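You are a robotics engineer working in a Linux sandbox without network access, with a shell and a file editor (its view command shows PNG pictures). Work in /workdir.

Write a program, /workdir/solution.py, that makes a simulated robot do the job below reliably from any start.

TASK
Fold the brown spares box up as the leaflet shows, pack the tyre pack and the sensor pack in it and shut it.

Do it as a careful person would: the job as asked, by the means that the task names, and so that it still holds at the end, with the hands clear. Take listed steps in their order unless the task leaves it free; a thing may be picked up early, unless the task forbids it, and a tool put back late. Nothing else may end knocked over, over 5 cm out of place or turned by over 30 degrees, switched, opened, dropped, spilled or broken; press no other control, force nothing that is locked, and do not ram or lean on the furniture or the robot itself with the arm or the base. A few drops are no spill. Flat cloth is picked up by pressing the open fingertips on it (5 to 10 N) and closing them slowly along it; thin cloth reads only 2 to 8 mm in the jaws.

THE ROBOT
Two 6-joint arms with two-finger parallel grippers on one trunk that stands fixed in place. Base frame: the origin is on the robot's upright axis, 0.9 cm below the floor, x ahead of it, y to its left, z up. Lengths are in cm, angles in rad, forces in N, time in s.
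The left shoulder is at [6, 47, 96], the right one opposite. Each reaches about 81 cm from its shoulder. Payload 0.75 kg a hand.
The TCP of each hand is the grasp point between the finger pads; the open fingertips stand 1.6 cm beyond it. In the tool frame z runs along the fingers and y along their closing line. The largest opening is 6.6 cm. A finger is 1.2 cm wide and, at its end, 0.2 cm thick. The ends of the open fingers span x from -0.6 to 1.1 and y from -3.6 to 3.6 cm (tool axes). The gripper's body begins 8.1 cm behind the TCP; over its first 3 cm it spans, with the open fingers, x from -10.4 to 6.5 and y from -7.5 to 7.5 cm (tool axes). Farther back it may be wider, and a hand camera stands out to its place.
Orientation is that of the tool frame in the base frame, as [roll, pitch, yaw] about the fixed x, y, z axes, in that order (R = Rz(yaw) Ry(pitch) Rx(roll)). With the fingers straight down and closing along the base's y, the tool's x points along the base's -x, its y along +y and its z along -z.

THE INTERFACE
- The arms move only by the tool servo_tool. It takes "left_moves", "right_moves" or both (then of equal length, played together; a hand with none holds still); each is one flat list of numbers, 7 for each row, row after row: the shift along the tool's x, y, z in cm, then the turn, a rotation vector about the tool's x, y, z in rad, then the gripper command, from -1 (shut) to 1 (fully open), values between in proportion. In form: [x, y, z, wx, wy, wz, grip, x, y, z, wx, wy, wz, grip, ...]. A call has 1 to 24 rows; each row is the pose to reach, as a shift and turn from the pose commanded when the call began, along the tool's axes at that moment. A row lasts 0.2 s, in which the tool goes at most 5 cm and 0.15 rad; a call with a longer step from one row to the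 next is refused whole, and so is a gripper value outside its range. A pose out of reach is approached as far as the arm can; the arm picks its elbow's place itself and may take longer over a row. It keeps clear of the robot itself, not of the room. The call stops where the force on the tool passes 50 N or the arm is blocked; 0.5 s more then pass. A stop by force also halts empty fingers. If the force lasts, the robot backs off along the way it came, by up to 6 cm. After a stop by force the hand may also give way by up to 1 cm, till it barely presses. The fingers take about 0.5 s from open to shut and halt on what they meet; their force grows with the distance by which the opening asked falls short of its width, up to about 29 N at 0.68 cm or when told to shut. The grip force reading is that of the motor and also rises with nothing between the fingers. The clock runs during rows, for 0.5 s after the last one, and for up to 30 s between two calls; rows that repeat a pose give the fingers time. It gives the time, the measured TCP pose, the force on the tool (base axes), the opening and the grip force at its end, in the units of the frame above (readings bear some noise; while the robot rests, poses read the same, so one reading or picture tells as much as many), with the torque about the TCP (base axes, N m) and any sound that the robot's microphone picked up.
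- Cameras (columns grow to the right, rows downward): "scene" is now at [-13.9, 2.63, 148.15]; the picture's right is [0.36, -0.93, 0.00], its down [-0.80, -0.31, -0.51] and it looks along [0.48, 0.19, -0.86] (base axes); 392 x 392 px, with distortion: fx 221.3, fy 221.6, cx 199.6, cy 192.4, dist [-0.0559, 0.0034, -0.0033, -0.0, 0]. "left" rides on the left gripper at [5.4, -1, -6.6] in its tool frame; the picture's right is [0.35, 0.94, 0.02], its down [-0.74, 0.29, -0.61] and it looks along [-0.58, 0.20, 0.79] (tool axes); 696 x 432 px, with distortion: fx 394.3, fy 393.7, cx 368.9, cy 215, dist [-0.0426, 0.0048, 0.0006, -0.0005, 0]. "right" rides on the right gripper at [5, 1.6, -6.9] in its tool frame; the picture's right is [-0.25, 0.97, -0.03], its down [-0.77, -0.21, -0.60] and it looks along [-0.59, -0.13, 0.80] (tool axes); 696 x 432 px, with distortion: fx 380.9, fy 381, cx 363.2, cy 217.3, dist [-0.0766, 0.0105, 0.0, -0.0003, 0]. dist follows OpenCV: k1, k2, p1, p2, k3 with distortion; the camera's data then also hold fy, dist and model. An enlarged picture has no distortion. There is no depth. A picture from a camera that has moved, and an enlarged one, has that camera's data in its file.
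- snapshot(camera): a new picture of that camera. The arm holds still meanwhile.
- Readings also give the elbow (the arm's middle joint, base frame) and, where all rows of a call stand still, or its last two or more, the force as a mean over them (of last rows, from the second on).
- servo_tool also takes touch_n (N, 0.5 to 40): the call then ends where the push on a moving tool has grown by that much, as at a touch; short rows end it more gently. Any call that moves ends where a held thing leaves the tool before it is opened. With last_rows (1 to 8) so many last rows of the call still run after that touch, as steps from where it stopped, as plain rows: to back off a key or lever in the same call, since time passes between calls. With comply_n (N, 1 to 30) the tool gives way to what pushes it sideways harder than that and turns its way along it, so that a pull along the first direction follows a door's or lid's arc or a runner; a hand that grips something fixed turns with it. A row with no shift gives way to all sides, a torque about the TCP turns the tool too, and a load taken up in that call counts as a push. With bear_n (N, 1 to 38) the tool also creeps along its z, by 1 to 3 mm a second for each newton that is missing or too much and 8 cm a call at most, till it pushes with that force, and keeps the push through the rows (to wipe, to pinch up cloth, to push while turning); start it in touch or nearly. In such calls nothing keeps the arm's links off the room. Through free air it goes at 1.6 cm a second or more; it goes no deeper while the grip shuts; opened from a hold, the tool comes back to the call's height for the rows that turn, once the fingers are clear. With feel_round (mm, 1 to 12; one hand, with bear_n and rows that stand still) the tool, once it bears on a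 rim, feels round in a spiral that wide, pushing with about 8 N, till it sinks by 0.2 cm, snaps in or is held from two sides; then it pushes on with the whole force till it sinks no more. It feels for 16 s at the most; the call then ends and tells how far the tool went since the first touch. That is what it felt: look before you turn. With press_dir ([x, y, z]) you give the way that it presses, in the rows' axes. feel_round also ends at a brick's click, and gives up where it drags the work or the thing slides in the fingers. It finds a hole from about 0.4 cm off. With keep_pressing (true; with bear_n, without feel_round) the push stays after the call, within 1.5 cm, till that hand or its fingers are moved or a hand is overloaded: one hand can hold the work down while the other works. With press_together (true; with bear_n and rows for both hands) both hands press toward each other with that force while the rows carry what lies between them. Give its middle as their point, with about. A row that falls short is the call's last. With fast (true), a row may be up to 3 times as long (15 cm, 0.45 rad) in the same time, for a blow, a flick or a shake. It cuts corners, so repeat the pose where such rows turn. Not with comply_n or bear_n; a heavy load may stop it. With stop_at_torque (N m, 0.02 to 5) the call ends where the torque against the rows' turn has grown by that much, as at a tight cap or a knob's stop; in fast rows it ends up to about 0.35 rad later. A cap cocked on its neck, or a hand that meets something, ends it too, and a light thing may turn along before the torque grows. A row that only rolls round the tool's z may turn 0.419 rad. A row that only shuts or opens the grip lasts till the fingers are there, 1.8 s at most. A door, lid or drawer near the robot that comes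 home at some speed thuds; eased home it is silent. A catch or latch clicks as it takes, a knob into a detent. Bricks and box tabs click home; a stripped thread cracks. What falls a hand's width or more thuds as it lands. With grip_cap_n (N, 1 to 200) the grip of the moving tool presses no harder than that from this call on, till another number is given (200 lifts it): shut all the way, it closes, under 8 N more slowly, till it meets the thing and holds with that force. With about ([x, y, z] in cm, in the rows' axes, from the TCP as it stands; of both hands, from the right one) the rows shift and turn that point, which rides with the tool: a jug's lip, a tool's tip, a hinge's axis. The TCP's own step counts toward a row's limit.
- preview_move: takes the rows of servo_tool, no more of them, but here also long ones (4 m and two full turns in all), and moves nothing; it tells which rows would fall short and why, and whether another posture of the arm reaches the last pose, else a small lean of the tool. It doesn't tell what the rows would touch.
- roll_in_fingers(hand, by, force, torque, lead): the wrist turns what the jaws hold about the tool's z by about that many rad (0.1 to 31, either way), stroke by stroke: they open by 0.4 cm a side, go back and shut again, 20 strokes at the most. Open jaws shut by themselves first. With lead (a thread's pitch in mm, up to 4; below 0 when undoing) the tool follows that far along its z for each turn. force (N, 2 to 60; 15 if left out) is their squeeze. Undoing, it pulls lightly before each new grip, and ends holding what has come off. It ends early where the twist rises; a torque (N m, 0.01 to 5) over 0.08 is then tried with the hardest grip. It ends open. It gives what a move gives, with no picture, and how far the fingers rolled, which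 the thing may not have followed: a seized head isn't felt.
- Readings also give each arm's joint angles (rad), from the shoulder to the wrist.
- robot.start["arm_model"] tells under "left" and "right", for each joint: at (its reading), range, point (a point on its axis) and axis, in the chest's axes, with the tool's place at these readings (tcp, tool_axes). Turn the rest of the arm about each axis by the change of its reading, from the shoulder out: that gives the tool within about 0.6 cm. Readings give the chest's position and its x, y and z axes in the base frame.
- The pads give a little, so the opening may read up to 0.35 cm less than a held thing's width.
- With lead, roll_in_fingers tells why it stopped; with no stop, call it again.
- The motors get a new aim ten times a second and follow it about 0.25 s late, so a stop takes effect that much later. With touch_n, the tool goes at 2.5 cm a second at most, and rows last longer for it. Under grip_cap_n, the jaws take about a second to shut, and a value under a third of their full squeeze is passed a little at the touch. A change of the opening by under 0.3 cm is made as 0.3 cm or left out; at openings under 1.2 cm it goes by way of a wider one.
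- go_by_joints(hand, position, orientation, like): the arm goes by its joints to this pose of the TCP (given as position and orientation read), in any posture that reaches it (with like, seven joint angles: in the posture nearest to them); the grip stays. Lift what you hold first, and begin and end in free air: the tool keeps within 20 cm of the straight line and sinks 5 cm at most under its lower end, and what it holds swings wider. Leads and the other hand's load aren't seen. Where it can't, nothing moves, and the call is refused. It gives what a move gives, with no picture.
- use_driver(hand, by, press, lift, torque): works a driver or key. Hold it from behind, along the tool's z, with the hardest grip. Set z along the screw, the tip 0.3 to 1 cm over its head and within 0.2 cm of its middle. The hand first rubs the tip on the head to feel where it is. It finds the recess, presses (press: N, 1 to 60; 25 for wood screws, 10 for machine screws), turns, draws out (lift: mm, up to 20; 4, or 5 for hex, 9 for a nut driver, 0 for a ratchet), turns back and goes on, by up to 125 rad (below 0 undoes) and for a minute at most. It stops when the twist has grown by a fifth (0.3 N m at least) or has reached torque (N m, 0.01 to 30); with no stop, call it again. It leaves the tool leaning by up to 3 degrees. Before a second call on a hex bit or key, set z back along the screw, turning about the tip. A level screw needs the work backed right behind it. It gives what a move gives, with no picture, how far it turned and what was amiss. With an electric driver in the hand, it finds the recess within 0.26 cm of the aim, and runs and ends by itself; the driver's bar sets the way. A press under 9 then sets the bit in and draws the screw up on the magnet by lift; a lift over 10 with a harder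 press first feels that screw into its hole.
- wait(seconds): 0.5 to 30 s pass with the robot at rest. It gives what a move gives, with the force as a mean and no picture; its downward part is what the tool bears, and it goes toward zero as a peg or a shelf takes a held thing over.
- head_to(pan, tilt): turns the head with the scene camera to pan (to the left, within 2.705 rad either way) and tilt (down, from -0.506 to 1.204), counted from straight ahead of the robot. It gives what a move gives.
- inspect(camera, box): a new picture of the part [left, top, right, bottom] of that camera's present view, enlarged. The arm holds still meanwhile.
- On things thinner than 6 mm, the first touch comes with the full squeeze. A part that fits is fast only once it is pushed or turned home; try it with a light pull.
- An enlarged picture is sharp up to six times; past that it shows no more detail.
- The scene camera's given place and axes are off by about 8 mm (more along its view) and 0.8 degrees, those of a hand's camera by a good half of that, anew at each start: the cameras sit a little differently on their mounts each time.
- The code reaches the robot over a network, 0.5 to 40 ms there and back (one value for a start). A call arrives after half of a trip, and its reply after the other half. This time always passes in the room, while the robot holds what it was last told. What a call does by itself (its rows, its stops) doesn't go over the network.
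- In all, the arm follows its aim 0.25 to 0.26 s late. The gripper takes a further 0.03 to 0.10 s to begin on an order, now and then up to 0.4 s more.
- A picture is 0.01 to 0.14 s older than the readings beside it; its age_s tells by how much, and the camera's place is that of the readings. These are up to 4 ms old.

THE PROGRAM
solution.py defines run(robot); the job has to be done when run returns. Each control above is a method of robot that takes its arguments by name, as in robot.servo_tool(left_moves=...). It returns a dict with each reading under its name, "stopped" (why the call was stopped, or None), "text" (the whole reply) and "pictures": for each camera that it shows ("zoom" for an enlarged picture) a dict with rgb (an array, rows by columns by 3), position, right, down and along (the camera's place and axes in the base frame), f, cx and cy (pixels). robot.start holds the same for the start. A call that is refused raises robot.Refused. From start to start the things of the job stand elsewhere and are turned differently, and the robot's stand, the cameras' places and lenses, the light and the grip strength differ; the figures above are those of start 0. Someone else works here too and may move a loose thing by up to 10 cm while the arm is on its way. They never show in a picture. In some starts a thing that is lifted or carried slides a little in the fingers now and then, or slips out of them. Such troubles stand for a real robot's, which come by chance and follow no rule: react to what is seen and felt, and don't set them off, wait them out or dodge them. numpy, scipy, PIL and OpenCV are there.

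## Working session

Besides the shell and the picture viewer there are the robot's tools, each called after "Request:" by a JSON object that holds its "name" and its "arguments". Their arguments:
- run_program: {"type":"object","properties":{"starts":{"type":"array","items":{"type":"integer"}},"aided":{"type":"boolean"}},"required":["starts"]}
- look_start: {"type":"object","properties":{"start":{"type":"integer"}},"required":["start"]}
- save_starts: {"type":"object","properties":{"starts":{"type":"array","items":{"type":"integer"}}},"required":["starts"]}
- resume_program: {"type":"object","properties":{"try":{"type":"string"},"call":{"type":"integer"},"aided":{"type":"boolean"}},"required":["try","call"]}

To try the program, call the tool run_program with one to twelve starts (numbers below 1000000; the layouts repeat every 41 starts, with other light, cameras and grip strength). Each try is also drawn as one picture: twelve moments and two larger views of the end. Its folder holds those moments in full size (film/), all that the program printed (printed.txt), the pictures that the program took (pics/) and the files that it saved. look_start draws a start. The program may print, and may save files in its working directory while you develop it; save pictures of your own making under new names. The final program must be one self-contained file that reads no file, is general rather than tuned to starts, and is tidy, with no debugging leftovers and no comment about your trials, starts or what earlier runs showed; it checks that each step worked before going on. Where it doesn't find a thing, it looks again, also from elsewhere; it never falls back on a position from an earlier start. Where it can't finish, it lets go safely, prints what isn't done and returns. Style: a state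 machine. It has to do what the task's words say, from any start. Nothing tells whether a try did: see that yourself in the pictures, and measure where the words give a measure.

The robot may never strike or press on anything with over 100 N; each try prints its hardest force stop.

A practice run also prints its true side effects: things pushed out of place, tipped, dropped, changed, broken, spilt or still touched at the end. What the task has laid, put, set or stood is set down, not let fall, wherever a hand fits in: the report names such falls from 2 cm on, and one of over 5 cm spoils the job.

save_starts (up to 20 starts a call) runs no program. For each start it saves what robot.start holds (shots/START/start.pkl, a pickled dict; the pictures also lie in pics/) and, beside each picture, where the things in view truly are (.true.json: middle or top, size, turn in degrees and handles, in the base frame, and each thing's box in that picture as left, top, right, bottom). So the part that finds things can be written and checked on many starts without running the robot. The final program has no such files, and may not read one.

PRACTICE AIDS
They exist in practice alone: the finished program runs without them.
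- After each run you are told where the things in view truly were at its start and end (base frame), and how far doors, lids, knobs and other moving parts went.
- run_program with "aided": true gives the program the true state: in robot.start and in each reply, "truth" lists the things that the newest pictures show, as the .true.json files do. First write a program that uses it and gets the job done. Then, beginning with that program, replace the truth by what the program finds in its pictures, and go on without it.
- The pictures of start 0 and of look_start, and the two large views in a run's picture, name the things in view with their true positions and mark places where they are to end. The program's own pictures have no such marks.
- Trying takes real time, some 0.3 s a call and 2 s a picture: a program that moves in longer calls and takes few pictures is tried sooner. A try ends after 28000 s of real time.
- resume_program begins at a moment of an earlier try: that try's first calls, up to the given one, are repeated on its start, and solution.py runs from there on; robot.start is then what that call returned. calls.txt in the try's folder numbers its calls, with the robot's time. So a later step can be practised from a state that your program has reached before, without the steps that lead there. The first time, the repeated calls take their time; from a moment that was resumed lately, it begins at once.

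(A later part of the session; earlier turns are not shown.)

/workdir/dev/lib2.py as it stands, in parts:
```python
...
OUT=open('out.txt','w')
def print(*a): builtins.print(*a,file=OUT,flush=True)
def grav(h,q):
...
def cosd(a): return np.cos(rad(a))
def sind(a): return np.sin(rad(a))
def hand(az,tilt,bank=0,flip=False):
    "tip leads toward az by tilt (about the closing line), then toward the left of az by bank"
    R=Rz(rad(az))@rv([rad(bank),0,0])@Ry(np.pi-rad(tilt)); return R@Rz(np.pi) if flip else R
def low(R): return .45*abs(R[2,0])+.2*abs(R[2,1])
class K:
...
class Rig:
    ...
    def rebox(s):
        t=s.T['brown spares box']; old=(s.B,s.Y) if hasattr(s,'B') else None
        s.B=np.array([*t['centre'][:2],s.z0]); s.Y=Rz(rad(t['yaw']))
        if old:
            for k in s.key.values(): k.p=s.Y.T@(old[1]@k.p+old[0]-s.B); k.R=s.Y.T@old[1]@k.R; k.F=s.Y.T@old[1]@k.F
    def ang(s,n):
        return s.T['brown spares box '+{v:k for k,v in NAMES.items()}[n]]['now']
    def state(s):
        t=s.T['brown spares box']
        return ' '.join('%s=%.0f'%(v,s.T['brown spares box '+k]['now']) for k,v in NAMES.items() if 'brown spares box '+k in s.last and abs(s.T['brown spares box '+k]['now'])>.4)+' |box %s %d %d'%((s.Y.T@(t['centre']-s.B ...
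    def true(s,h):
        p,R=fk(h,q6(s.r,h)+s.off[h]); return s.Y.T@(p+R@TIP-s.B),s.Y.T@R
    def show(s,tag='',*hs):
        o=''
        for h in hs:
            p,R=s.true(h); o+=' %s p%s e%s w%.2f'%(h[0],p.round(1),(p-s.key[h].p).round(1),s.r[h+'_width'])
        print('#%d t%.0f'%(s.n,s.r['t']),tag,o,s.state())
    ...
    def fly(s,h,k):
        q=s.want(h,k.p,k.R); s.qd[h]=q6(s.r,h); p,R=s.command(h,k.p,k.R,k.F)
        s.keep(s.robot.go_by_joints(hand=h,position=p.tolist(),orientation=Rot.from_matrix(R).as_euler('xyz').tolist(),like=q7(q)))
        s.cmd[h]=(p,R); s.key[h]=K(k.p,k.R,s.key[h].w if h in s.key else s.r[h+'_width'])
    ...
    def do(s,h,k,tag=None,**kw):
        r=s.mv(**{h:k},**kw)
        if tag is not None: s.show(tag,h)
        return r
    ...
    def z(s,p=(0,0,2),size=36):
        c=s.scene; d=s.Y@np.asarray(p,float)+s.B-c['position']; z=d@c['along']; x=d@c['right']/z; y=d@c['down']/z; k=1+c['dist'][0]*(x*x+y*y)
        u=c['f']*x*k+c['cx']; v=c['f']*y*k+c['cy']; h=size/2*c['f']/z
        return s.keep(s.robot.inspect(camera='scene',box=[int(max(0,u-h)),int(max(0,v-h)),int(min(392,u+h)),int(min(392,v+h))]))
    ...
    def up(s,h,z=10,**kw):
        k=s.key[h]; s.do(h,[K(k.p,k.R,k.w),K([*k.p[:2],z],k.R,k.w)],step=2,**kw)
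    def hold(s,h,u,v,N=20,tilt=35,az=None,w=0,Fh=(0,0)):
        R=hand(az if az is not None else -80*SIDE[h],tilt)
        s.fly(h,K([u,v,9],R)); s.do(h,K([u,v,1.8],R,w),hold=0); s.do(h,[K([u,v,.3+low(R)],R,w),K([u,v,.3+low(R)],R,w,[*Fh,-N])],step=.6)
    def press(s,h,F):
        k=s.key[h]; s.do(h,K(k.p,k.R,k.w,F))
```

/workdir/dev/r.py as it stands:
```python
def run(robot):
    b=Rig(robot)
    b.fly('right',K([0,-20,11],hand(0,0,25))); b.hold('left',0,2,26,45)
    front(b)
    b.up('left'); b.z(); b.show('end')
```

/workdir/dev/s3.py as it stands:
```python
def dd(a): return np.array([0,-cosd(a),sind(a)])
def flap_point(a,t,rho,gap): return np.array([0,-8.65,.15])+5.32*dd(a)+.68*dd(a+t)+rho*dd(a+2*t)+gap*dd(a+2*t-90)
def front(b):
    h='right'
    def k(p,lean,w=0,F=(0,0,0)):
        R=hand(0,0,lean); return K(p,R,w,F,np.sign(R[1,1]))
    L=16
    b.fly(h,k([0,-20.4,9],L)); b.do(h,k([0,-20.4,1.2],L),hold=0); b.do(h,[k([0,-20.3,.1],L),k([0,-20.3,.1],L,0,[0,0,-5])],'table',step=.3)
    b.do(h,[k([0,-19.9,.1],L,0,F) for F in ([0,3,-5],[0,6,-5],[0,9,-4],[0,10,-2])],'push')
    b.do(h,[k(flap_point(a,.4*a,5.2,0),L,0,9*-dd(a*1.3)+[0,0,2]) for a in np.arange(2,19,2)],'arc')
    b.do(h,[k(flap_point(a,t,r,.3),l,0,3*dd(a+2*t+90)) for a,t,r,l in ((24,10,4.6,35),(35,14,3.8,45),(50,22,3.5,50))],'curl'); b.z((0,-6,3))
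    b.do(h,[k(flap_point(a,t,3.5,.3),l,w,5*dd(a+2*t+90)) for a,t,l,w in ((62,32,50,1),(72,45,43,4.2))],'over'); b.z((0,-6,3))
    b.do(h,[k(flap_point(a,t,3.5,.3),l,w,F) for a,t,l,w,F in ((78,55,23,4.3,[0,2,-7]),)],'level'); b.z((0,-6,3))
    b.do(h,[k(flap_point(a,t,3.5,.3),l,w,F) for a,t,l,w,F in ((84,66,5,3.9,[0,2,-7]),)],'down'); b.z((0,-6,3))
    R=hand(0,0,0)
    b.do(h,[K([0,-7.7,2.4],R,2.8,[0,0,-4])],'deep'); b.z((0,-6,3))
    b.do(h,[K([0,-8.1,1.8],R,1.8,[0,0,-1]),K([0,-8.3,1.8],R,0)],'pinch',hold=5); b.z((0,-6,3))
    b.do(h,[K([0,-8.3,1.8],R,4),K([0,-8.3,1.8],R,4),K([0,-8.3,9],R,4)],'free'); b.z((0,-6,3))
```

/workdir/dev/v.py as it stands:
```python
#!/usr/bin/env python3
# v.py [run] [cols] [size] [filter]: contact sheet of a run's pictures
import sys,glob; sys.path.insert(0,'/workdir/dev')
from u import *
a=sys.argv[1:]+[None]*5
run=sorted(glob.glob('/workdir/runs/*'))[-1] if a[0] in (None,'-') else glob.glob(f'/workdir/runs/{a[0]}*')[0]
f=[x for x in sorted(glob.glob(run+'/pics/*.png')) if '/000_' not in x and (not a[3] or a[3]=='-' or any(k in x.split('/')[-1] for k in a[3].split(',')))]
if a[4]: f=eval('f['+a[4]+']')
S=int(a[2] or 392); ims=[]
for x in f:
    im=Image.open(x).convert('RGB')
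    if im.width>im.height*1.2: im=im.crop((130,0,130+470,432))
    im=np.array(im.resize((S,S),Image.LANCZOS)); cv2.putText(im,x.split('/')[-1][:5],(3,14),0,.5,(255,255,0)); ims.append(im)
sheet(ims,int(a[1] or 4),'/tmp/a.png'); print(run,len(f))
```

Request:
{"name": "resume_program", "arguments": {"try": "015_start18", "call": 72, "aided": true}}

```text
start 18: the program ran to its end; ended at 274 s after 26 calls; force stops 0; side effects: none; picture: runs/017_start18/film.png
truly, at the start (base frame, cm): brown spares box middle [39.9, 3.4, 74.7], turned 6.0 degrees; tyre pack middle [34.4, -36.0, 75.5], turned -93.0 degrees; brown spares box inside top [39.8, 3.5, 74.9], turned 6.0 degrees; sensor pack middle [40.4, -24.4, 75.4], turned 104.0 degrees; brown spares box back wall middle [38.7, 14.6, 74.7], turned to -0.0 degrees (shut 90.0, open 0.0); brown spares box left side middle [28.6, 2.2, 74.7], turned to 0.0 degrees (shut 90.0, open 0.0); brown spares box left back ear middle [27.5, 13.4, 74.7], turned to 0.0 degrees (shut 90.0, open 0.0); brown spares box right side middle [51.1, 4.5, 74.7], turned to -0.0 degrees (shut 90.0, open 0.0); brown spares box front wall middle [41.0, -7.9, 74.7], turned to -0.0 degrees (shut 90.0, open 0.0); brown spares box left front ear middle [29.8, -9.0, 74.7], turned to -0.0 degrees (shut 90.0, open 0.0); brown spares box right back ear middle [49.9, 15.7, 74.7], turned to 0.0 degrees (shut 90.0, open 0.0); brown spares box lid middle [37.6, 25.4, 74.7], turned to 0.0 degrees (shut 90.0, open 0.0); brown spares box left lid wing middle [27.4, 24.7, 74.7], turned to 0.0 degrees (shut 90.0, open 0.0); brown spares box wall top middle [41.3, -10.9, 74.7], turned to -0.0 degrees (shut 90.0, open 0.0); brown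 spares box inner wall middle [41.6, -13.8, 74.7], turned to -0.0 degrees (shut 90.0, open 0.0); brown spares box right front ear middle [52.2, -6.7, 74.7], turned to -0.0 degrees (shut 90.0, open 0.0)
truly, at the end (base frame, cm): brown spares box middle [40.0, 3.3, 74.7], turned 6.0 degrees; tyre pack middle [34.4, -36.0, 75.5], turned -93.0 degrees; brown spares box inside top [40.0, 3.4, 74.9], turned 6.0 degrees; sensor pack middle [40.4, -24.4, 75.4], turned 104.0 degrees; brown spares box right front ear middle [47.6, -4.5, 78.2], turned to 86.0 degrees (shut 90.0, open 0.0); brown spares box left front ear middle [33.9, -5.7, 78.3], turned to 89.8 degrees (shut 90.0, open 0.0); brown spares box front wall middle [41.2, -8.0, 74.7], turned to 0.0 degrees (shut 90.0, open 0.0); brown spares box left back ear middle [32.2, 11.2, 78.3], turned to 83.2 degrees (shut 90.0, open 0.0); brown spares box right back ear middle [45.9, 12.4, 78.2], turned to 86.8 degrees (shut 90.0, open 0.0); brown spares box wall top middle [41.5, -11.0, 74.8], turned to 11.8 degrees (shut 90.0, open 0.0); brown spares box left side middle [30.4, 2.3, 77.2], turned to 67.0 degrees (shut 90.0, open 0.0); brown spares box right side middle [49.5, 4.2, 77.2], turned to 71.2 degrees (shut 90.0, open 0.0); brown spares box inner wall middle [41.8, -13.8, 75.3], turned to -1.1 degrees (shut 90.0, open 0.0); brown spares box back wall middle [38.9, 14.5, 74.7], turned to 0.0 degrees (shut 90.0, open 0.0); brown spares box lid middle [37.8, 25.3, 74.7], turned to -0.0 degrees (shut 90.0, open 0.0); brown spares box left lid wing middle [27.6, 24.6, 74.7], turned to 0.0 degrees (shut 90.0, open 0.0)
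truly, parts that move: brown spares box back wall turns from 90 (shut) to 0 (open) degrees: -0 at the start, -0 to -0 on the way, 0 at the end; brown spares box left side turns from 90 (shut) to 0 (open) degrees: 0 at the start, 0 to 67 on the way, 67 at the end; brown spares box left back ear turns from 90 (shut) to 0 (open) degrees: 0 at the start, 0 to 88.7 on the way, 83.2 at the end; brown spares box right side turns from 90 (shut) to 0 (open) degrees: -0 at the start, -0 to 71.2 on the way, 71.2 at the end; brown spares box front wall turns from 90 (shut) to 0 (open) degrees: -0 at the start, -0 to 8.1 on the way, 0 at the end; brown spares box left front ear turns from 90 (shut) to 0 (open) degrees: -0 at the start, -0 to 89.8 on the way, 89.8 at the end; brown spares box right back ear turns from 90 (shut) to 0 (open) degrees: 0 at the start, 0 to 86.8 on the way, 86.8 at the end; brown spares box lid turns from 90 (shut) to 0 (open) degrees: 0 at the start, 0 to 0 on the way, -0 at the end
```

```bash
cd /workdir; dev/o; python3 dev/v.py - 4 392 zoom -8:
```

```text
#8 t255 table  r p[ -0.3 -20.4  -0.1] e[-0.3 -0.1 -0.2] w0.00 RS=71 LS=67 RFE=86 LFE=90 RBE=87 LBE=83 |box [0.  0.  0.1] 0 0
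#9 t256 push  r p[ -0.4 -19.7  -0. ] e[-0.4  0.2 -0.1] w0.00 RS=71 LS=67 RFE=86 LFE=90 RBE=87 LBE=83 |box [0.  0.  0.1] 0 0
#10 t259 arc  r p[ -0.4 -17.8   5. ] e[-0.4  0.9  0.2] w0.00 RS=71 LS=67 RFE=86 LFE=90 RBE=87 LBE=83 FW=8 WT=27 IW=15 |box [0.  0.  0.1] 0 0
#11 t261 curl  r p[ -0.4 -11.6   8.7] e[-0.4  0.8  0.3] w0.00 RS=71 LS=67 RFE=86 LFE=90 RBE=87 LBE=83 WT=12 IW=-1 |box [0.  0.  0.1] 0 0
#13 t263 over  r p[-0.3 -8.1  5.2] e[-0.3  0.1 -0.6] w4.19 RS=71 LS=67 RFE=86 LFE=90 RBE=87 LBE=83 WT=12 IW=-1 |box [0.  0.  0.1] 0 0
#15 t264 level  r p[-0.9 -7.7  3.8] e[-0.9  0.1 -1. ] w4.19 RS=71 LS=67 RFE=86 LFE=90 RBE=87 LBE=83 WT=12 IW=-1 |box [0.  0.  0.1] 0 0
#17 t266 down  r p[-0.9 -7.3  3. ] e[-0.9  0.2 -0.8] w3.89 RS=71 LS=67 RFE=86 LFE=90 RBE=87 LBE=83 WT=12 IW=-1 |box [0.  0.  0.1] 0 0
#19 t267 deep  r p[-0.2 -8.   1.9] e[-0.2 -0.3 -0.5] w2.81 RS=71 LS=67 RFE=86 LFE=90 RBE=87 LBE=83 WT=12 IW=-1 |box [0.  0.  0.1] 0 0
#21 t269 pinch  r p[-0.  -8.4  1.6] e[-0.  -0.1 -0.2] w0.00 RS=71 LS=67 RFE=86 LFE=90 RBE=87 LBE=83 WT=12 IW=-1 |box [0.  0.  0.1] 0 0
#23 t271 free  r p[ 0.1 -8.4  9. ] e[ 0.1 -0.1 -0. ] w3.99 RS=71 LS=67 RFE=86 LFE=90 RBE=87 LBE=83 WT=12 IW=-1 |box [0.  0.  0.1] 0 0
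#26 t274 end  RS=71 LS=67 RFE=86 LFE=90 RBE=87 LBE=83 WT=12 IW=-1 |box [0.  0.  0.1] 0 0
/workdir/runs/017_start18 8
```

View /tmp/a.png

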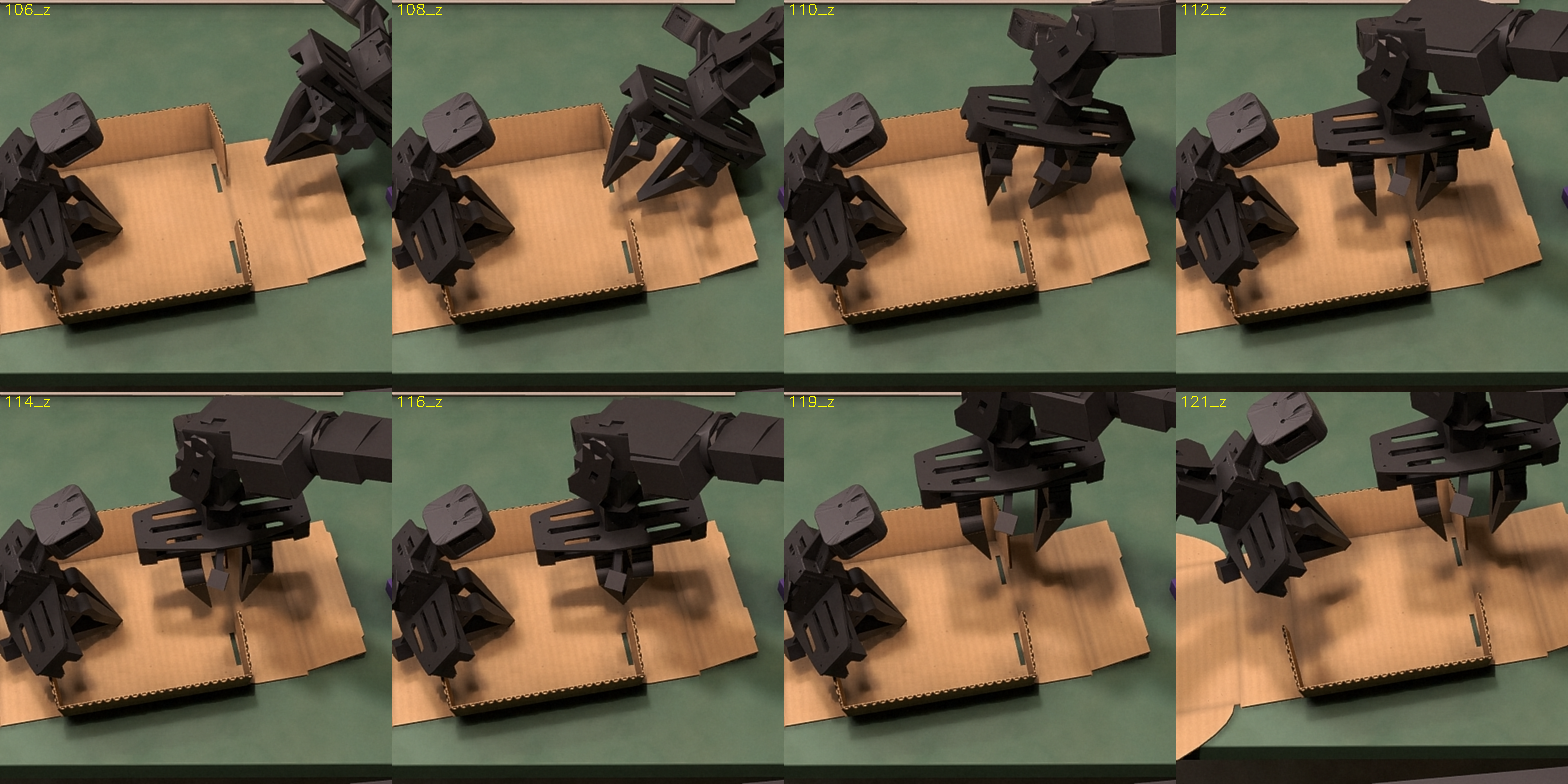

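```bash
cd /workdir/dev; python3 - <<'E'
s=open('s3.py').read()
a=s.index("    b.do(h,[k(flap_point(a,.4*a"); e=s.index("    b.do(h,[k(flap_point(a,t,3.5,.3),l,w,F) for a,t,l,w,F in ((78")
s=s[:a]+'''    b.do(h,[k(flap_point(.4*t,t,5.2,0),L,0,9*-dd(t*1.5)+[0,0,2]) for t in np.arange(2,21,2)],'arc')
    b.do(h,[k(flap_point(a,t,r,.3),l,0,3*dd(a+2*t+90)) for a,t,r,l in ((12,23,3.8,28),(22,26,2.8,40))],'in')
    b.do(h,[k(flap_point(a,t,r,.3),l,0,4*dd(a+2*t+90)) for a,t,r,l in ((38,28,2.2,48),(55,30,2.2,50))],'curl'); b.z((0,-6,3))
    b.do(h,[k(flap_point(a,t,r,.3),l,w,5*dd(a+2*t+90)) for a,t,r,l,w in ((68,36,3,50,1),(74,46,3.5,43,4.2))],'over'); b.z((0,-6,3))
'''+s[e:]
open('s3.py','w').write(s)
E
sed -i "s/b.hold('left',0,2,26,45)/b.hold('left',0,2.3,26,40)/" r.py; ./mk s3.py r.py
```

```text
(no output)
```

Request:
{"name": "resume_program", "arguments": {"try": "015_start18", "call": 72, "aided": true}}

```text
start 18: the program ran to its end; ended at 275 s after 27 calls; force stops 0; side effects: none; picture: runs/018_start18/film.png
truly, at the start (base frame, cm): brown spares box middle [39.9, 3.4, 74.7], turned 6.0 degrees; tyre pack middle [34.4, -36.0, 75.5], turned -93.0 degrees; brown spares box inside top [39.8, 3.5, 74.9], turned 6.0 degrees; sensor pack middle [40.4, -24.4, 75.4], turned 104.0 degrees; brown spares box back wall middle [38.7, 14.6, 74.7], turned to -0.0 degrees (shut 90.0, open 0.0); brown spares box left side middle [28.6, 2.2, 74.7], turned to 0.0 degrees (shut 90.0, open 0.0); brown spares box left back ear middle [27.5, 13.4, 74.7], turned to 0.0 degrees (shut 90.0, open 0.0); brown spares box right side middle [51.1, 4.5, 74.7], turned to -0.0 degrees (shut 90.0, open 0.0); brown spares box front wall middle [41.0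, -7.9, 74.7], turned to -0.0 degrees (shut 90.0, open 0.0); brown spares box left front ear middle [29.8, -9.0, 74.7], turned to -0.0 degrees (shut 90.0, open 0.0); brown spares box right back ear middle [49.9, 15.7, 74.7], turned to 0.0 degrees (shut 90.0, open 0.0); brown spares box lid middle [37.6, 25.4, 74.7], turned to 0.0 degrees (shut 90.0, open 0.0); brown spares box left lid wing middle [27.4, 24.7, 74.7], turned to 0.0 degrees (shut 90.0, open 0.0); brown spares box wall top middle [41.3, -10.9, 74.7], turned to -0.0 degrees (shut 90.0, open 0.0); brown spares box inner wall middle [41.6, -13.8, 74.7], turned to -0.0 degrees (shut 90.0, open 0.0); brown spares box right front ear middle [52.2, -6.7, 74.7], turned to -0.0 degrees (shut 90.0, open 0.0)
truly, at the end (base frame, cm): brown spares box middle [40.0, 3.3, 74.7], turned 6.0 degrees; tyre pack middle [34.4, -36.0, 75.5], turned -93.0 degrees; brown spares box inside top [40.0, 3.5, 74.9], turned 6.0 degrees; sensor pack middle [40.4, -24.4, 75.4], turned 104.0 degrees; brown spares box right front ear middle [47.6, -4.5, 78.2], turned to 86.0 degrees (shut 90.0, open 0.0); brown spares box left front ear middle [33.9, -5.7, 78.3], turned to 89.8 degrees (shut 90.0, open 0.0); brown spares box front wall middle [41.2, -8.0, 74.7], turned to 0.4 degrees (shut 90.0, open 0.0); brown spares box right back ear middle [45.9, 12.4, 78.2], turned to 86.8 degrees (shut 90.0, open 0.0); brown spares box left back ear middle [32.2, 10.9, 78.3], turned to 88.7 degrees (shut 90.0, open 0.0); brown spares box wall top middle [41.5, -10.9, 74.8], turned to 0.5 degrees (shut 90.0, open 0.0); brown spares box right side middle [49.5, 4.3, 77.2], turned to 71.2 degrees (shut 90.0, open 0.0); brown spares box left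 side middle [30.4, 2.3, 77.2], turned to 66.7 degrees (shut 90.0, open 0.0); brown spares box inner wall middle [41.8, -13.9, 74.8], turned to 0.5 degrees (shut 90.0, open 0.0); brown spares box back wall middle [38.9, 14.6, 74.7], turned to -0.0 degrees (shut 90.0, open 0.0); brown spares box lid middle [37.8, 25.3, 74.7], turned to 0.0 degrees (shut 90.0, open 0.0); brown spares box right lid wing middle [48.0, 26.7, 74.7], turned to 0.0 degrees (shut 90.0, open 0.0)
truly, parts that move: brown spares box back wall turns from 90 (shut) to 0 (open) degrees: -0 at the start, -0 to -0 on the way, -0 at the end; brown spares box left side turns from 90 (shut) to 0 (open) degrees: 0 at the start, 0 to 66.7 on the way, 66.7 at the end; brown spares box left back ear turns from 90 (shut) to 0 (open) degrees: 0 at the start, 0 to 88.7 on the way, 88.7 at the end; brown spares box right side turns from 90 (shut) to 0 (open) degrees: -0 at the start, -0 to 71.2 on the way, 71.2 at the end; brown spares box front wall turns from 90 (shut) to 0 (open) degrees: -0 at the start, -0 to 0.4 on the way, 0.4 at the end; brown spares box left front ear turns from 90 (shut) to 0 (open) degrees: -0 at the start, -0 to 89.8 on the way, 89.8 at the end; brown spares box right back ear turns from 90 (shut) to 0 (open) degrees: 0 at the start, 0 to 86.8 on the way, 86.8 at the end; brown spares box lid turns from 90 (shut) to 0 (open) degrees: 0 at the start, 0 to 0 on the way, 0 at the end
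```

```bash
cd /workdir; dev/o; python3 dev/v.py - 4 392 zoom -8:
```

```text
#8 t254 table  r p[ -0.2 -20.4  -0.1] e[-0.2 -0.1 -0.2] w0.00 RS=71 LS=67 RFE=86 LFE=90 RBE=87 LBE=89 |box [0.  0.  0.1] 0 0
#9 t256 push  r p[ -0.4 -19.8   0. ] e[-0.4  0.1 -0.1] w0.00 RS=71 LS=67 RFE=86 LFE=90 RBE=87 LBE=89 |box [0.  0.  0.1] 0 0
#10 t259 arc  r p[ -1.3 -15.9   5.1] e[-1.3  2.1  0. ] w0.00 RS=71 LS=67 RFE=86 LFE=90 RBE=87 LBE=89 WT=0 IW=0 |box [0.  0.  0.1] 0 0
#11 t261 in  r p[ -0.5 -14.1   5.7] e[-0.5  0.9  0.4] w0.00 RS=71 LS=67 RFE=86 LFE=90 RBE=87 LBE=89 WT=0 IW=0 |box [0.  0.  0.1] 0 0
#12 t262 curl  r p[ -0.7 -10.1   7.3] e[-0.7  1.  -0. ] w0.00 RS=71 LS=67 RFE=86 LFE=90 RBE=87 LBE=89 WT=0 IW=0 |box [0.  0.  0.1] 0 0
#14 t264 over  r p[-0.5 -8.   4.9] e[-0.5  0.  -0.6] w4.19 RS=71 LS=67 RFE=86 LFE=90 RBE=87 LBE=89 WT=0 IW=0 |box [0.  0.  0.1] 0 0
#16 t265 level  r p[-0.9 -7.6  3.8] e[-0.9  0.1 -1. ] w4.19 RS=71 LS=67 RFE=86 LFE=90 RBE=87 LBE=89 WT=0 IW=0 |box [0.  0.  0.1] 0 0
#18 t267 down  r p[-1.  -7.2  2.9] e[-1.   0.3 -0.9] w3.89 RS=71 LS=67 RFE=86 LFE=90 RBE=87 LBE=89 WT=0 IW=0 |box [0.  0.  0.1] 0 0
#20 t268 deep  r p[-0.2 -8.   2. ] e[-0.2 -0.3 -0.4] w2.81 RS=71 LS=67 RFE=86 LFE=90 RBE=87 LBE=89 WT=0 IW=0 |box [0.  0.  0.1] 0 0
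#22 t270 pinch  r p[-0.  -8.3  1.7] e[-0.  -0.  -0.1] w0.00 RS=71 LS=67 RFE=86 LFE=90 RBE=87 LBE=89 WT=0 IW=0 |box [0.  0.  0.1] 0 0
#24 t272 free  r p[-0.  -8.5  8.9] e[-0.  -0.2 -0.1] w3.99 RS=71 LS=67 RFE=86 LFE=90 RBE=87 LBE=89 WT=0 IW=0 |box [0.  0.  0.1] 0 0
#27 t275 end  RS=71 LS=67 RFE=86 LFE=90 RBE=87 LBE=89 WT=0 IW=0 |box [0.  0.  0.1] 0 0
/workdir/runs/018_start18 8
```

View /tmp/a.png

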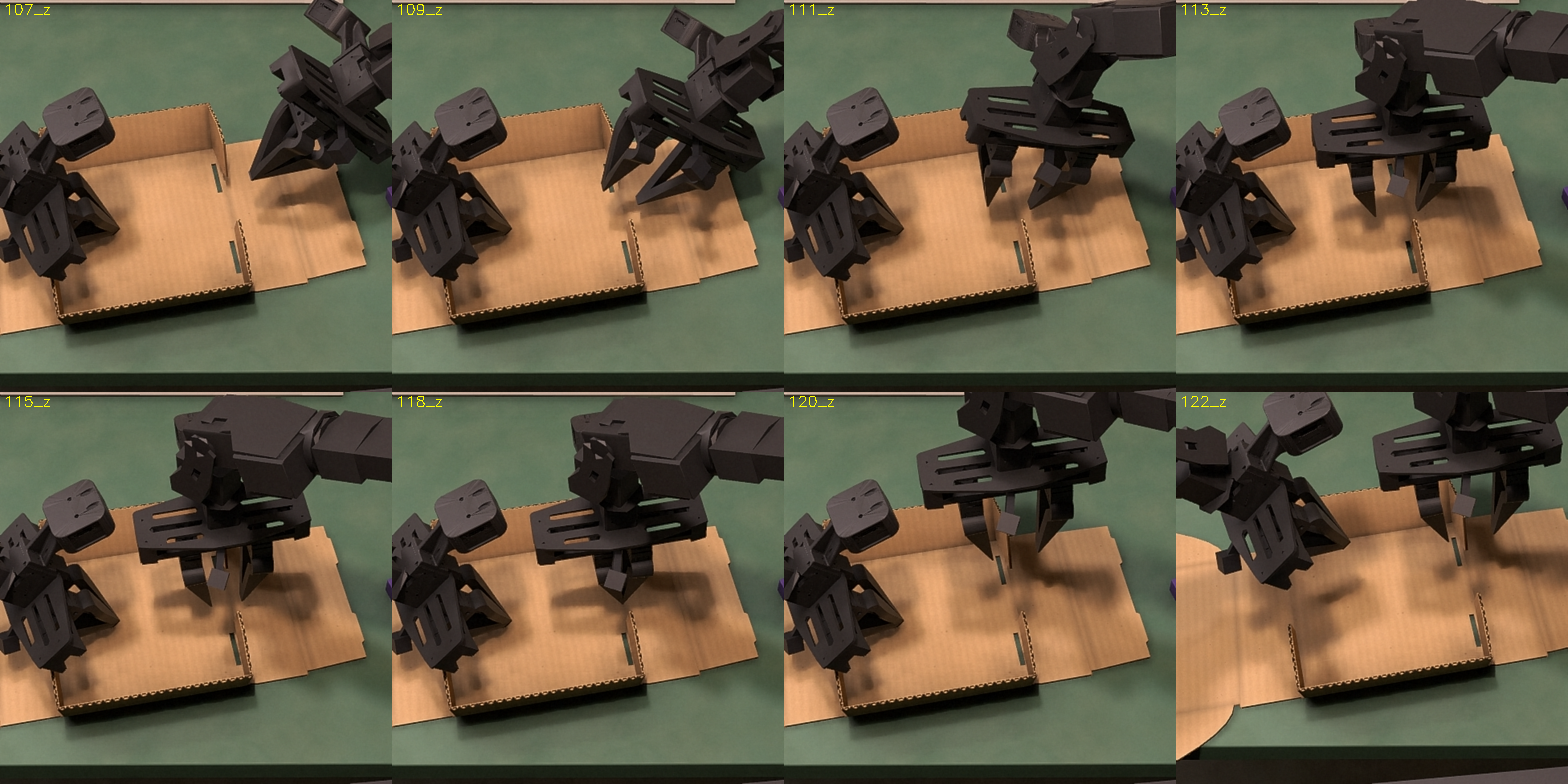

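```bash
cd /workdir/dev; cat > r.py <<'E'
def run(robot):
    b=Rig(robot)
    b.hold('left',0,0,30); s=-1; V=-5.5
    b.press('left',[-4,0,-32])
    first=True
    for tilt,lean in ((40,5),(40,20),(20,5),(20,20),(40,32)):
      for N in (5,8,11,15):
        R=hand(90,tilt,lean*s); fs=1
        def k(r,z,F=(0,0,0)): return K([s*r,V,z+low(R)],R,6.6,[-s*F[0],0,F[2]],fs)
        def edge(a,N): return k(8.65+5.27*cosd(a),.05+5.27*sind(a),[N*cosd(a),0,2.5-.6*N*sind(a)])
        if first: b.fly('right',k(14.4,5)); first=False
        b.do('right',[k(14.5,1.2)],hold=0)
        b.do('right',[k(14.4,.1),k(14.4,.1,[0,0,-4])]+[k(13.95,.1,F) for F in ([3,0,-4],[N*.7,0,-4],[N,0,-3],[N,0,-2])],step=.3)
        p,Rt=b.true('right'); f0=p+Rt[:,1]*3.3-[0,0,low(Rt)]
        o=[]
        for A in ((0,2,4),(6,8,10,12)):
            b.do('right',[edge(a,N) for a in A],hold=2); p,Rt=b.true('right'); f=p+Rt[:,1]*3.3-[0,0,low(Rt)]
            o.append('z%.2f u%.2f ang%.1f slip%.2f'%(f[2],f[0],b.ang('LS'),f[2]-f0[2]-5.27*sind(b.ang('LS'))))
        b.do('right',[k(14.1,.9),k(14.8,.9)],step=.5); print(tilt,lean,N,f0.round(2),*o,'rest',b.ang('LS'),b.state(),sep=' | '); b.rebox()
        if b.ang('LS')>1.5:
            b.do('right',[k(14.8,2),k(12.5,2),k(12.5,.3),k(12.5,.3,[0,0,-8]),k(12.5,.3,[0,0,-8]),k(12.5,2),k(14.5,2)],step=1)
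E
./mk r.py
```

```text
(no output)
```

Request:
{"name": "run_program", "arguments": {"starts": [18], "aided": true}}

```text
start 18: the program crashed; ended at 18 s after 11 calls; force stops 0; side effects: spares box is still touched; picture: runs/019_start18/film.png
truly, at the start (base frame, cm): brown spares box middle [39.9, 3.4, 74.7], turned 6.0 degrees; tyre pack middle [34.4, -36.0, 75.5], turned -93.0 degrees; brown spares box inside top [39.8, 3.5, 74.9], turned 6.0 degrees; sensor pack middle [40.4, -24.4, 75.4], turned 104.0 degrees; brown spares box back wall middle [38.7, 14.6, 74.7], turned to -0.0 degrees (shut 90.0, open 0.0); brown spares box left side middle [28.6, 2.2, 74.7], turned to 0.0 degrees (shut 90.0, open 0.0); brown spares box left back ear middle [27.5, 13.4, 74.7], turned to 0.0 degrees (shut 90.0, open 0.0); brown spares box right side middle [51.1, 4.5, 74.7], turned to -0.0 degrees (shut 90.0, open 0.0); brown spares box front wall middle [41.0, -7.9, 74.7], turned to -0.0 degrees (shut 90.0, open 0.0); brown spares box left front ear middle [29.8, -9.0, 74.7], turned to -0.0 degrees (shut 90.0, open 0.0); brown spares box right back ear middle [49.9, 15.7, 74.7], turned to 0.0 degrees (shut 90.0, open 0.0); brown spares box lid middle [37.6, 25.4, 74.7], turned to 0.0 degrees (shut 90.0, open 0.0); brown spares box left lid wing middle [27.4, 24.7, 74.7], turned to 0.0 degrees (shut 90.0, open 0.0); brown spares box wall top middle [41.3, -10.9, 74.7], turned to -0.0 degrees (shut 90.0, open 0.0); brown spares box inner wall middle [41.6, -13.8, 74.7], turned to -0.0 degrees (shut 90.0, open 0.0); brown spares box right front ear middle [52.2, -6.7, 74.7], turned to -0.0 degrees (shut 90.0, open 0.0)
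truly, at the end (base frame, cm): brown spares box middle [39.8, 3.4, 74.7], turned 6.0 degrees; tyre pack middle [34.4, -36.0, 75.5], turned -93.0 degrees; brown spares box inside top [39.8, 3.6, 74.9], turned 6.0 degrees; brown spares box left front ear middle [29.8, -9.0, 74.7], turned to 0.0 degrees (shut 90.0, open 0.0); brown spares box left side middle [28.6, 2.2, 74.7], turned to 0.2 degrees (shut 90.0, open 0.0); brown spares box back wall middle [38.7, 14.7, 74.7], turned to 0.0 degrees (shut 90.0, open 0.0); brown spares box right side middle [51.1, 4.6, 74.7], turned to 0.0 degrees (shut 90.0, open 0.0); brown spares box front wall middle [41.0, -7.9, 74.7], turned to 0.0 degrees (shut 90.0, open 0.0); brown spares box wall top middle [41.3, -10.8, 74.7], turned to -0.0 degrees (shut 90.0, open 0.0); brown spares box right back ear middle [49.9, 15.8, 74.7], turned to 0.0 degrees (shut 90.0, open 0.0); brown spares box left back ear middle [27.4, 13.4, 74.7], turned to 0.0 degrees (shut 90.0, open 0.0); brown spares box inner wall middle [41.6, -13.8, 74.7], turned to -0.0 degrees (shut 90.0, open 0.0); brown spares box right front ear middle [52.2, -6.6, 74.7], turned to 0.0 degrees (shut 90.0, open 0.0); brown spares box lid middle [37.5, 25.4, 74.7], turned to -0.0 degrees (shut 90.0, open 0.0); brown spares box right lid wing middle [47.7, 26.8, 74.7], turned to 0.0 degrees (shut 90.0, open 0.0); brown spares box left lid wing middle [27.3, 24.7, 74.7], turned to 0.0 degrees (shut 90.0, open 0.0)
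truly, parts that move: brown spares box back wall turns from 90 (shut) to 0 (open) degrees: -0 at the start, -0 to -0 on the way, 0 at the end; brown spares box left side turns from 90 (shut) to 0 (open) degrees: 0 at the start, 0 to 7.5 on the way, 0.2 at the end; brown spares box left back ear turns from 90 (shut) to 0 (open) degrees: 0 at the start, 0 to 0 on the way, 0 at the end; brown spares box right side turns from 90 (shut) to 0 (open) degrees: -0 at the start, -0 to -0 on the way, 0 at the end; brown spares box front wall turns from 90 (shut) to 0 (open) degrees: -0 at the start, -0 to -0 on the way, 0 at the end; brown spares box left front ear turns from 90 (shut) to 0 (open) degrees: -0 at the start, -0 to -0 on the way, 0 at the end; brown spares box right back ear turns from 90 (shut) to 0 (open) degrees: 0 at the start, 0 to 0 on the way, 0 at the end; brown spares box lid turns from 90 (shut) to 0 (open) degrees: 0 at the start, 0 to 0 on the way, -0 at the end
Traceback (most recent call last):
  File "solution.py", line 215, in run
    b.do('right',[k(14.1,.9),k(14.8,.9)],step=.5); print(tilt,lean,N,f0.round(2),*o,'rest',b.ang('LS'),b.state(),sep=' | '); b.rebox()
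                                                   ~~~~~^^^^^^^^^^^^^^^^^^^^^^^^^^^^^^^^^^^^^^^^^^^^^^^^^^^^^^^^^^^^^^^^^^^
TypeError: print() got an unexpected keyword argument 'sep'
```

```bash
cd /workdir; dev/o
```

```text
(no output)
```

```bash
cd /workdir/dev; sed -i 's/def print(\*a): builtins.print(\*a,file=OUT,flush=True)/def print(*a,**k): builtins.print(*a,**k,file=OUT,flush=True)/' lib2.py; ./mk r.py
```

```text
(no output)
```

Request:
{"name": "run_program", "arguments": {"starts": [18], "aided": true}}

```text
start 18: the program crashed; ended at 38 s after 24 calls; force stops 1, the hardest at 50 N; side effects: none; picture: runs/020_start18/film.png
truly, at the start (base frame, cm): brown spares box middle [39.9, 3.4, 74.7], turned 6.0 degrees; tyre pack middle [34.4, -36.0, 75.5], turned -93.0 degrees; brown spares box inside top [39.8, 3.5, 74.9], turned 6.0 degrees; sensor pack middle [40.4, -24.4, 75.4], turned 104.0 degrees; brown spares box back wall middle [38.7, 14.6, 74.7], turned to -0.0 degrees (shut 90.0, open 0.0); brown spares box left side middle [28.6, 2.2, 74.7], turned to 0.0 degrees (shut 90.0, open 0.0); brown spares box left back ear middle [27.5, 13.4, 74.7], turned to 0.0 degrees (shut 90.0, open 0.0); brown spares box right side middle [51.1, 4.5, 74.7], turned to -0.0 degrees (shut 90.0, open 0.0); brown spares box front wall middle [41.0, -7.9, 74.7], turned to -0.0 degrees (shut 90.0, open 0.0); brown spares box left front ear middle [29.8, -9.0, 74.7], turned to -0.0 degrees (shut 90.0, open 0.0); brown spares box right back ear middle [49.9, 15.7, 74.7], turned to 0.0 degrees (shut 90.0, open 0.0); brown spares box lid middle [37.6, 25.4, 74.7], turned to 0.0 degrees (shut 90.0, open 0.0); brown spares box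 left lid wing middle [27.4, 24.7, 74.7], turned to 0.0 degrees (shut 90.0, open 0.0); brown spares box wall top middle [41.3, -10.9, 74.7], turned to -0.0 degrees (shut 90.0, open 0.0); brown spares box inner wall middle [41.6, -13.8, 74.7], turned to -0.0 degrees (shut 90.0, open 0.0); brown spares box right front ear middle [52.2, -6.7, 74.7], turned to -0.0 degrees (shut 90.0, open 0.0)
truly, at the end (base frame, cm): brown spares box middle [40.1, 3.5, 74.7], turned 7.0 degrees; tyre pack middle [34.4, -36.0, 75.5], turned -93.0 degrees; brown spares box inside top [40.1, 3.6, 74.9], turned 7.0 degrees; sensor pack middle [40.4, -24.4, 75.4], turned 104.0 degrees; brown spares box left front ear middle [30.2, -9.1, 74.7], turned to 0.0 degrees (shut 90.0, open 0.0); brown spares box left side middle [28.8, 2.1, 74.7], turned to 0.1 degrees (shut 90.0, open 0.0); brown spares box back wall middle [38.7, 14.7, 74.7], turned to 0.0 degrees (shut 90.0, open 0.0); brown spares box right side middle [51.3, 4.9, 74.7], turned to 0.0 degrees (shut 90.0, open 0.0); brown spares box front wall middle [41.5, -7.8, 74.7], turned to 0.0 degrees (shut 90.0, open 0.0); brown spares box wall top middle [41.8, -10.7, 74.7], turned to -0.0 degrees (shut 90.0, open 0.0); brown spares box inner wall middle [42.2, -13.7, 74.7], turned to -0.0 degrees (shut 90.0, open 0.0); brown spares box left back ear middle [27.5, 13.2, 74.7], turned to 0.4 degrees (shut 90.0, open 0.0); brown spares box right back ear middle [49.9, 16.0, 74.7], turned to 0.1 degrees (shut 90.0, open 0.0); brown spares box right front ear middle [52.7, -6.3, 74.7], turned to 0.0 degrees (shut 90.0, open 0.0); brown spares box lid middle [37.4, 25.4, 74.7], turned to -0.0 degrees (shut 90.0, open 0.0); brown spares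 box left lid wing middle [27.1, 24.5, 74.7], turned to 0.0 degrees (shut 90.0, open 0.0)
truly, parts that move: brown spares box back wall turns from 90 (shut) to 0 (open) degrees: -0 at the start, -0 to -0 on the way, 0 at the end; brown spares box left side turns from 90 (shut) to 0 (open) degrees: 0 at the start, 0 to 7.9 on the way, 0.1 at the end; brown spares box left back ear turns from 90 (shut) to 0 (open) degrees: 0 at the start, 0 to 0.4 on the way, 0.4 at the end; brown spares box right side turns from 90 (shut) to 0 (open) degrees: -0 at the start, -0 to -0 on the way, 0 at the end; brown spares box front wall turns from 90 (shut) to 0 (open) degrees: -0 at the start, -0 to -0 on the way, 0 at the end; brown spares box left front ear turns from 90 (shut) to 0 (open) degrees: -0 at the start, -0 to -0 on the way, 0 at the end; brown spares box right back ear turns from 90 (shut) to 0 (open) degrees: 0 at the start, 0 to 0.1 on the way, 0.1 at the end; brown spares box lid turns from 90 (shut) to 0 (open) degrees: 0 at the start, 0 to 0 on the way, -0 at the end
Traceback (most recent call last):
  File "solution.py", line 213, in run
    b.do('right',[edge(a,N) for a in A],hold=2); p,Rt=b.true('right'); f=p+Rt[:,1]*3.3-[0,0,low(Rt)]
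    ~~~~^^^^^^^^^^^^^^^^^^^^^^^^^^^^^^^^^^^^^^^
  File "solution.py", line 180, in do
    r=s.mv(**{h:k},**kw)
  File "solution.py", line 173, in mv
    r=s.keep(s.robot.servo_tool(**a,**kw))
             ~~~~~~~~~~~~~~~~~~^^^^^^^^^^
Refused: row 1 steps farther than a row can; nothing moved
```

```bash
cd /workdir; dev/o | sed 's/|box.*//'
```

```text
40 | 5 | 5 | [-13.84  -5.63   0.2 ] | z0.19 u-13.83 ang0.3 slip-0.04 | z0.85 u-13.82 ang7.5 slip-0.04 | rest | 0.2 |  
40 | 5 | 8 | [-13.73  -5.68   0.17] | z0.20 u-13.65 ang0.8 slip-0.04 | z0.84 u-13.67 ang7.9 slip-0.05 | rest | 0.3 |  
40 | 5 | 11 | [-13.66  -5.63   0.24] | z0.24 u-13.70 ang0.7 slip-0.06 | z0.83 u-13.67 ang6.9 slip-0.04 | rest | 0.4 |  
  MSG ['stops so far: 1, the hardest at 50 N', 'stopped in row 10 (left hand): the force on the tool passed its limit at 50 N (the readings are from after the stop); the commanded pose is now the measured one']
STOPPED stopped in row 10 (left hand): the force on the tool passed its limit at 50 N (the readings are from after the stop); the commanded pose is now the measured one
```

```bash
cd /workdir/dev; sed -i "s/b.hold('left',0,0,30)/b.hold('left',0,0,20)/; s/\[-4,0,-32\]/[-2,0,-22]/; s/for N in (5,8,11,15)/for N in (2,4,7)/; s/((0,2,4),(6,8,10,12))/((0,3,6,8),(10,12,14,16))/; s/\[3,0,-4\],\[N\*.7/[2,0,-4],[N*.7/" r.py; ./mk r.py
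```

```text
(no output)
```

Request:
{"name": "run_program", "arguments": {"starts": [18], "aided": true}}

```text
start 18: the program crashed; ended at 35 s after 21 calls; force stops 0; side effects: spares box is still touched; picture: runs/021_start18/film.png
truly, at the start (base frame, cm): brown spares box middle [39.9, 3.4, 74.7], turned 6.0 degrees; tyre pack middle [34.4, -36.0, 75.5], turned -93.0 degrees; brown spares box inside top [39.8, 3.5, 74.9], turned 6.0 degrees; sensor pack middle [40.4, -24.4, 75.4], turned 104.0 degrees; brown spares box back wall middle [38.7, 14.6, 74.7], turned to -0.0 degrees (shut 90.0, open 0.0); brown spares box left side middle [28.6, 2.2, 74.7], turned to 0.0 degrees (shut 90.0, open 0.0); brown spares box left back ear middle [27.5, 13.4, 74.7], turned to 0.0 degrees (shut 90.0, open 0.0); brown spares box right side middle [51.1, 4.5, 74.7], turned to -0.0 degrees (shut 90.0, open 0.0); brown spares box front wall middle [41.0, -7.9, 74.7], turned to -0.0 degrees (shut 90.0, open 0.0); brown spares box left front ear middle [29.8, -9.0, 74.7], turned to -0.0 degrees (shut 90.0, open 0.0); brown spares box right back ear middle [49.9, 15.7, 74.7], turned to 0.0 degrees (shut 90.0, open 0.0); brown spares box lid middle [37.6, 25.4, 74.7], turned to 0.0 degrees (shut 90.0, open 0.0); brown spares box left lid wing middle [27.4, 24.7, 74.7], turned to 0.0 degrees (shut 90.0, open 0.0); brown spares box wall top middle [41.3, -10.9, 74.7], turned to -0.0 degrees (shut 90.0, open 0.0); brown spares box inner wall middle [41.6, -13.8, 74.7], turned to -0.0 degrees (shut 90.0, open 0.0); brown spares box right front ear middle [52.2, -6.7, 74.7], turned to -0.0 degrees (shut 90.0, open 0.0)
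truly, at the end (base frame, cm): brown spares box middle [39.9, 3.4, 74.7], turned 6.0 degrees; tyre pack middle [34.4, -36.0, 75.5], turned -93.0 degrees; brown spares box inside top [39.9, 3.6, 74.9], turned 6.0 degrees; brown spares box left front ear middle [29.9, -9.0, 74.7], turned to 0.0 degrees (shut 90.0, open 0.0); brown spares box left side middle [28.6, 2.2, 74.7], turned to 0.0 degrees (shut 90.0, open 0.0); brown spares box back wall middle [38.6, 14.7, 74.7], turned to 0.0 degrees (shut 90.0, open 0.0); brown spares box right side middle [51.1, 4.7, 74.7], turned to 0.0 degrees (shut 90.0, open 0.0); brown spares box front wall middle [41.1, -7.8, 74.7], turned to 0.0 degrees (shut 90.0, open 0.0); brown spares box wall top middle [41.5, -10.8, 74.7], turned to -0.0 degrees (shut 90.0, open 0.0); brown spares box right back ear middle [49.9, 15.8, 74.7], turned to 0.0 degrees (shut 90.0, open 0.0); brown spares box left back ear middle [27.4, 13.4, 74.7], turned to 0.0 degrees (shut 90.0, open 0.0); brown spares box inner wall middle [41.8, -13.7, 74.7], turned to -0.0 degrees (shut 90.0, open 0.0); brown spares box right front ear middle [52.4, -6.5, 74.7], turned to 0.0 degrees (shut 90.0, open 0.0); brown spares box lid middle [37.5, 25.4, 74.7], turned to -0.0 degrees (shut 90.0, open 0.0); brown spares box right lid wing middle [47.6, 26.9, 74.7], turned to 0.0 degrees (shut 90.0, open 0.0); brown spares box left lid wing middle [27.2, 24.6, 74.7], turned to 0.0 degrees (shut 90.0, open 0.0)
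truly, parts that move: brown spares box back wall turns from 90 (shut) to 0 (open) degrees: -0 at the start, -0 to -0 on the way, 0 at the end; brown spares box left side turns from 90 (shut) to 0 (open) degrees: 0 at the start, 0 to 10.2 on the way, 0 at the end; brown spares box left back ear turns from 90 (shut) to 0 (open) degrees: 0 at the start, 0 to 0 on the way, 0 at the end; brown spares box right side turns from 90 (shut) to 0 (open) degrees: -0 at the start, -0 to -0 on the way, 0 at the end; brown spares box front wall turns from 90 (shut) to 0 (open) degrees: -0 at the start, -0 to -0 on the way, 0 at the end; brown spares box left front ear turns from 90 (shut) to 0 (open) degrees: -0 at the start, -0 to -0 on the way, 0 at the end; brown spares box right back ear turns from 90 (shut) to 0 (open) degrees: 0 at the start, 0 to 0 on the way, 0 at the end; brown spares box lid turns from 90 (shut) to 0 (open) degrees: 0 at the start, 0 to 0 on the way, -0 at the end
Traceback (most recent call last):
  File "solution.py", line 208, in run
    b.do('right',[k(14.5,1.2)],hold=0)
    ~~~~^^^^^^^^^^^^^^^^^^^^^^^^^^^^^^
  File "solution.py", line 180, in do
    r=s.mv(**{h:k},**kw)
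  File "solution.py", line 165, in mv
    rows[h].append((*s.command(h,a.p+(b.p-a.p)*t,a.R@rv(d*t),a.F+(b.F-a.F)*t,(b.F-a.F)/m if still else None),a.w+(b.w-a.w)*t))
                     ~~~~~~~~~^^^^^^^^^^^^^^^^^^^^^^^^^^^^^^^^^^^^^^^^^^^^^^^^^^^^^^^^^^^^^^^^^^^^^^^^^^^^^^
  File "solution.py", line 148, in command
    q=s.want(h,p,R); p,R,pt,ax=fk(h,q,True); J=np.array([np.cross(ax[j],p+R@TIP-pt[j])/100 for j in range(6)])
  File "solution.py", line 145, in want
    if not okq(q,0): raise Exception(f'limit {h} {p} {q}')
                     ^^^^^^^^^^^^^^^^^^^^^^^^^^^^^^^^^^^^^
Exception: limit right [-11.4   -5.5    2.67] [1.01 0.52 2.11 2.4  0.28 3.12]
```

```bash
cd /workdir; dev/o | sed 's/|box.*//'
```

```text
40 | 5 | 2 | [-13.87  -5.58   0.25] | z0.60 u-13.83 ang3.6 slip0.03 | z1.91 u-12.94 ang0.1 slip1.66 | rest | 0.1 |  
40 | 5 | 4 | [-13.82  -5.64   0.21] | z0.53 u-13.74 ang3.5 slip-0.00 | z1.15 u-13.64 ang10.2 slip0.01 | rest | 0.0 |  
40 | 5 | 7 | [-13.65  -5.72   0.17] | z0.61 u-13.66 ang4.5 slip0.03 | z1.07 u-13.61 ang10.1 slip-0.02 | rest | 0.0 |  
```

```bash
cd /workdir/dev; python3 - <<'E'
s=open('s3.py').read()
a=s.index("    L=16"); e=s.index("    b.do(h,[k(flap_point(a,t,r,.3),l,0,4*dd")
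s=s[:a]+'''    def tr(p,lean,F=(0,0,0)):
        R=hand(0,0,lean); return K(p,R,6.6,F,-np.sign(R[1,1]))
    L=8
    b.fly(h,tr([0,-20.3,9],L)); b.do(h,tr([0,-20.3,1.2],L),hold=0); b.do(h,[tr([0,-20.2,.1],L),tr([0,-20.2,.1],L,[0,0,-4])],'table',step=.3)
    b.do(h,[tr([0,-19.7,.1],L,F) for F in ([0,3,-4],[0,6,-4],[0,9,-3],[0,9,-2])],'push')
    b.do(h,[tr(flap_point(.4*t,t,5.02,0),L,9*-dd(t*1.5)+[0,0,2]) for t in np.arange(1.5,14,1.5)],'arc')
    b.do(h,[tr([0,-17.5,3.8],20,[0,3,1]),tr([0,-15,4.2],35,[0,3,1])],'in')
    b.do(h,[tr([0,-12.5,5.5],40,[0,4,1]),tr([0,-11,6.5],40,[0,4,0])],'in2')
    b.do(h,[tr([0,-16,3.5],40),tr([0,-21.5,4.5],40),k([0,-21.5,4.5],45),k([0,-19,3],45)],'out')
    b.do(h,[k(flap_point(a,t,r,.3),l,0,3*dd(a+2*t+90)) for a,t,r,l in ((25,20,2.2,45),)],'in')
'''+s[e:]
open('s3.py','w').write(s)
E
cat > r.py <<'E'
def run(robot):
    b=Rig(robot)
    b.fly('right',K([0,-20,11],hand(0,0,25))); b.hold('left',0,2.3,22,40)
    front(b)
    b.up('left'); b.z(); b.show('end')
E
./mk s3.py r.py
```

```text
(no output)
```

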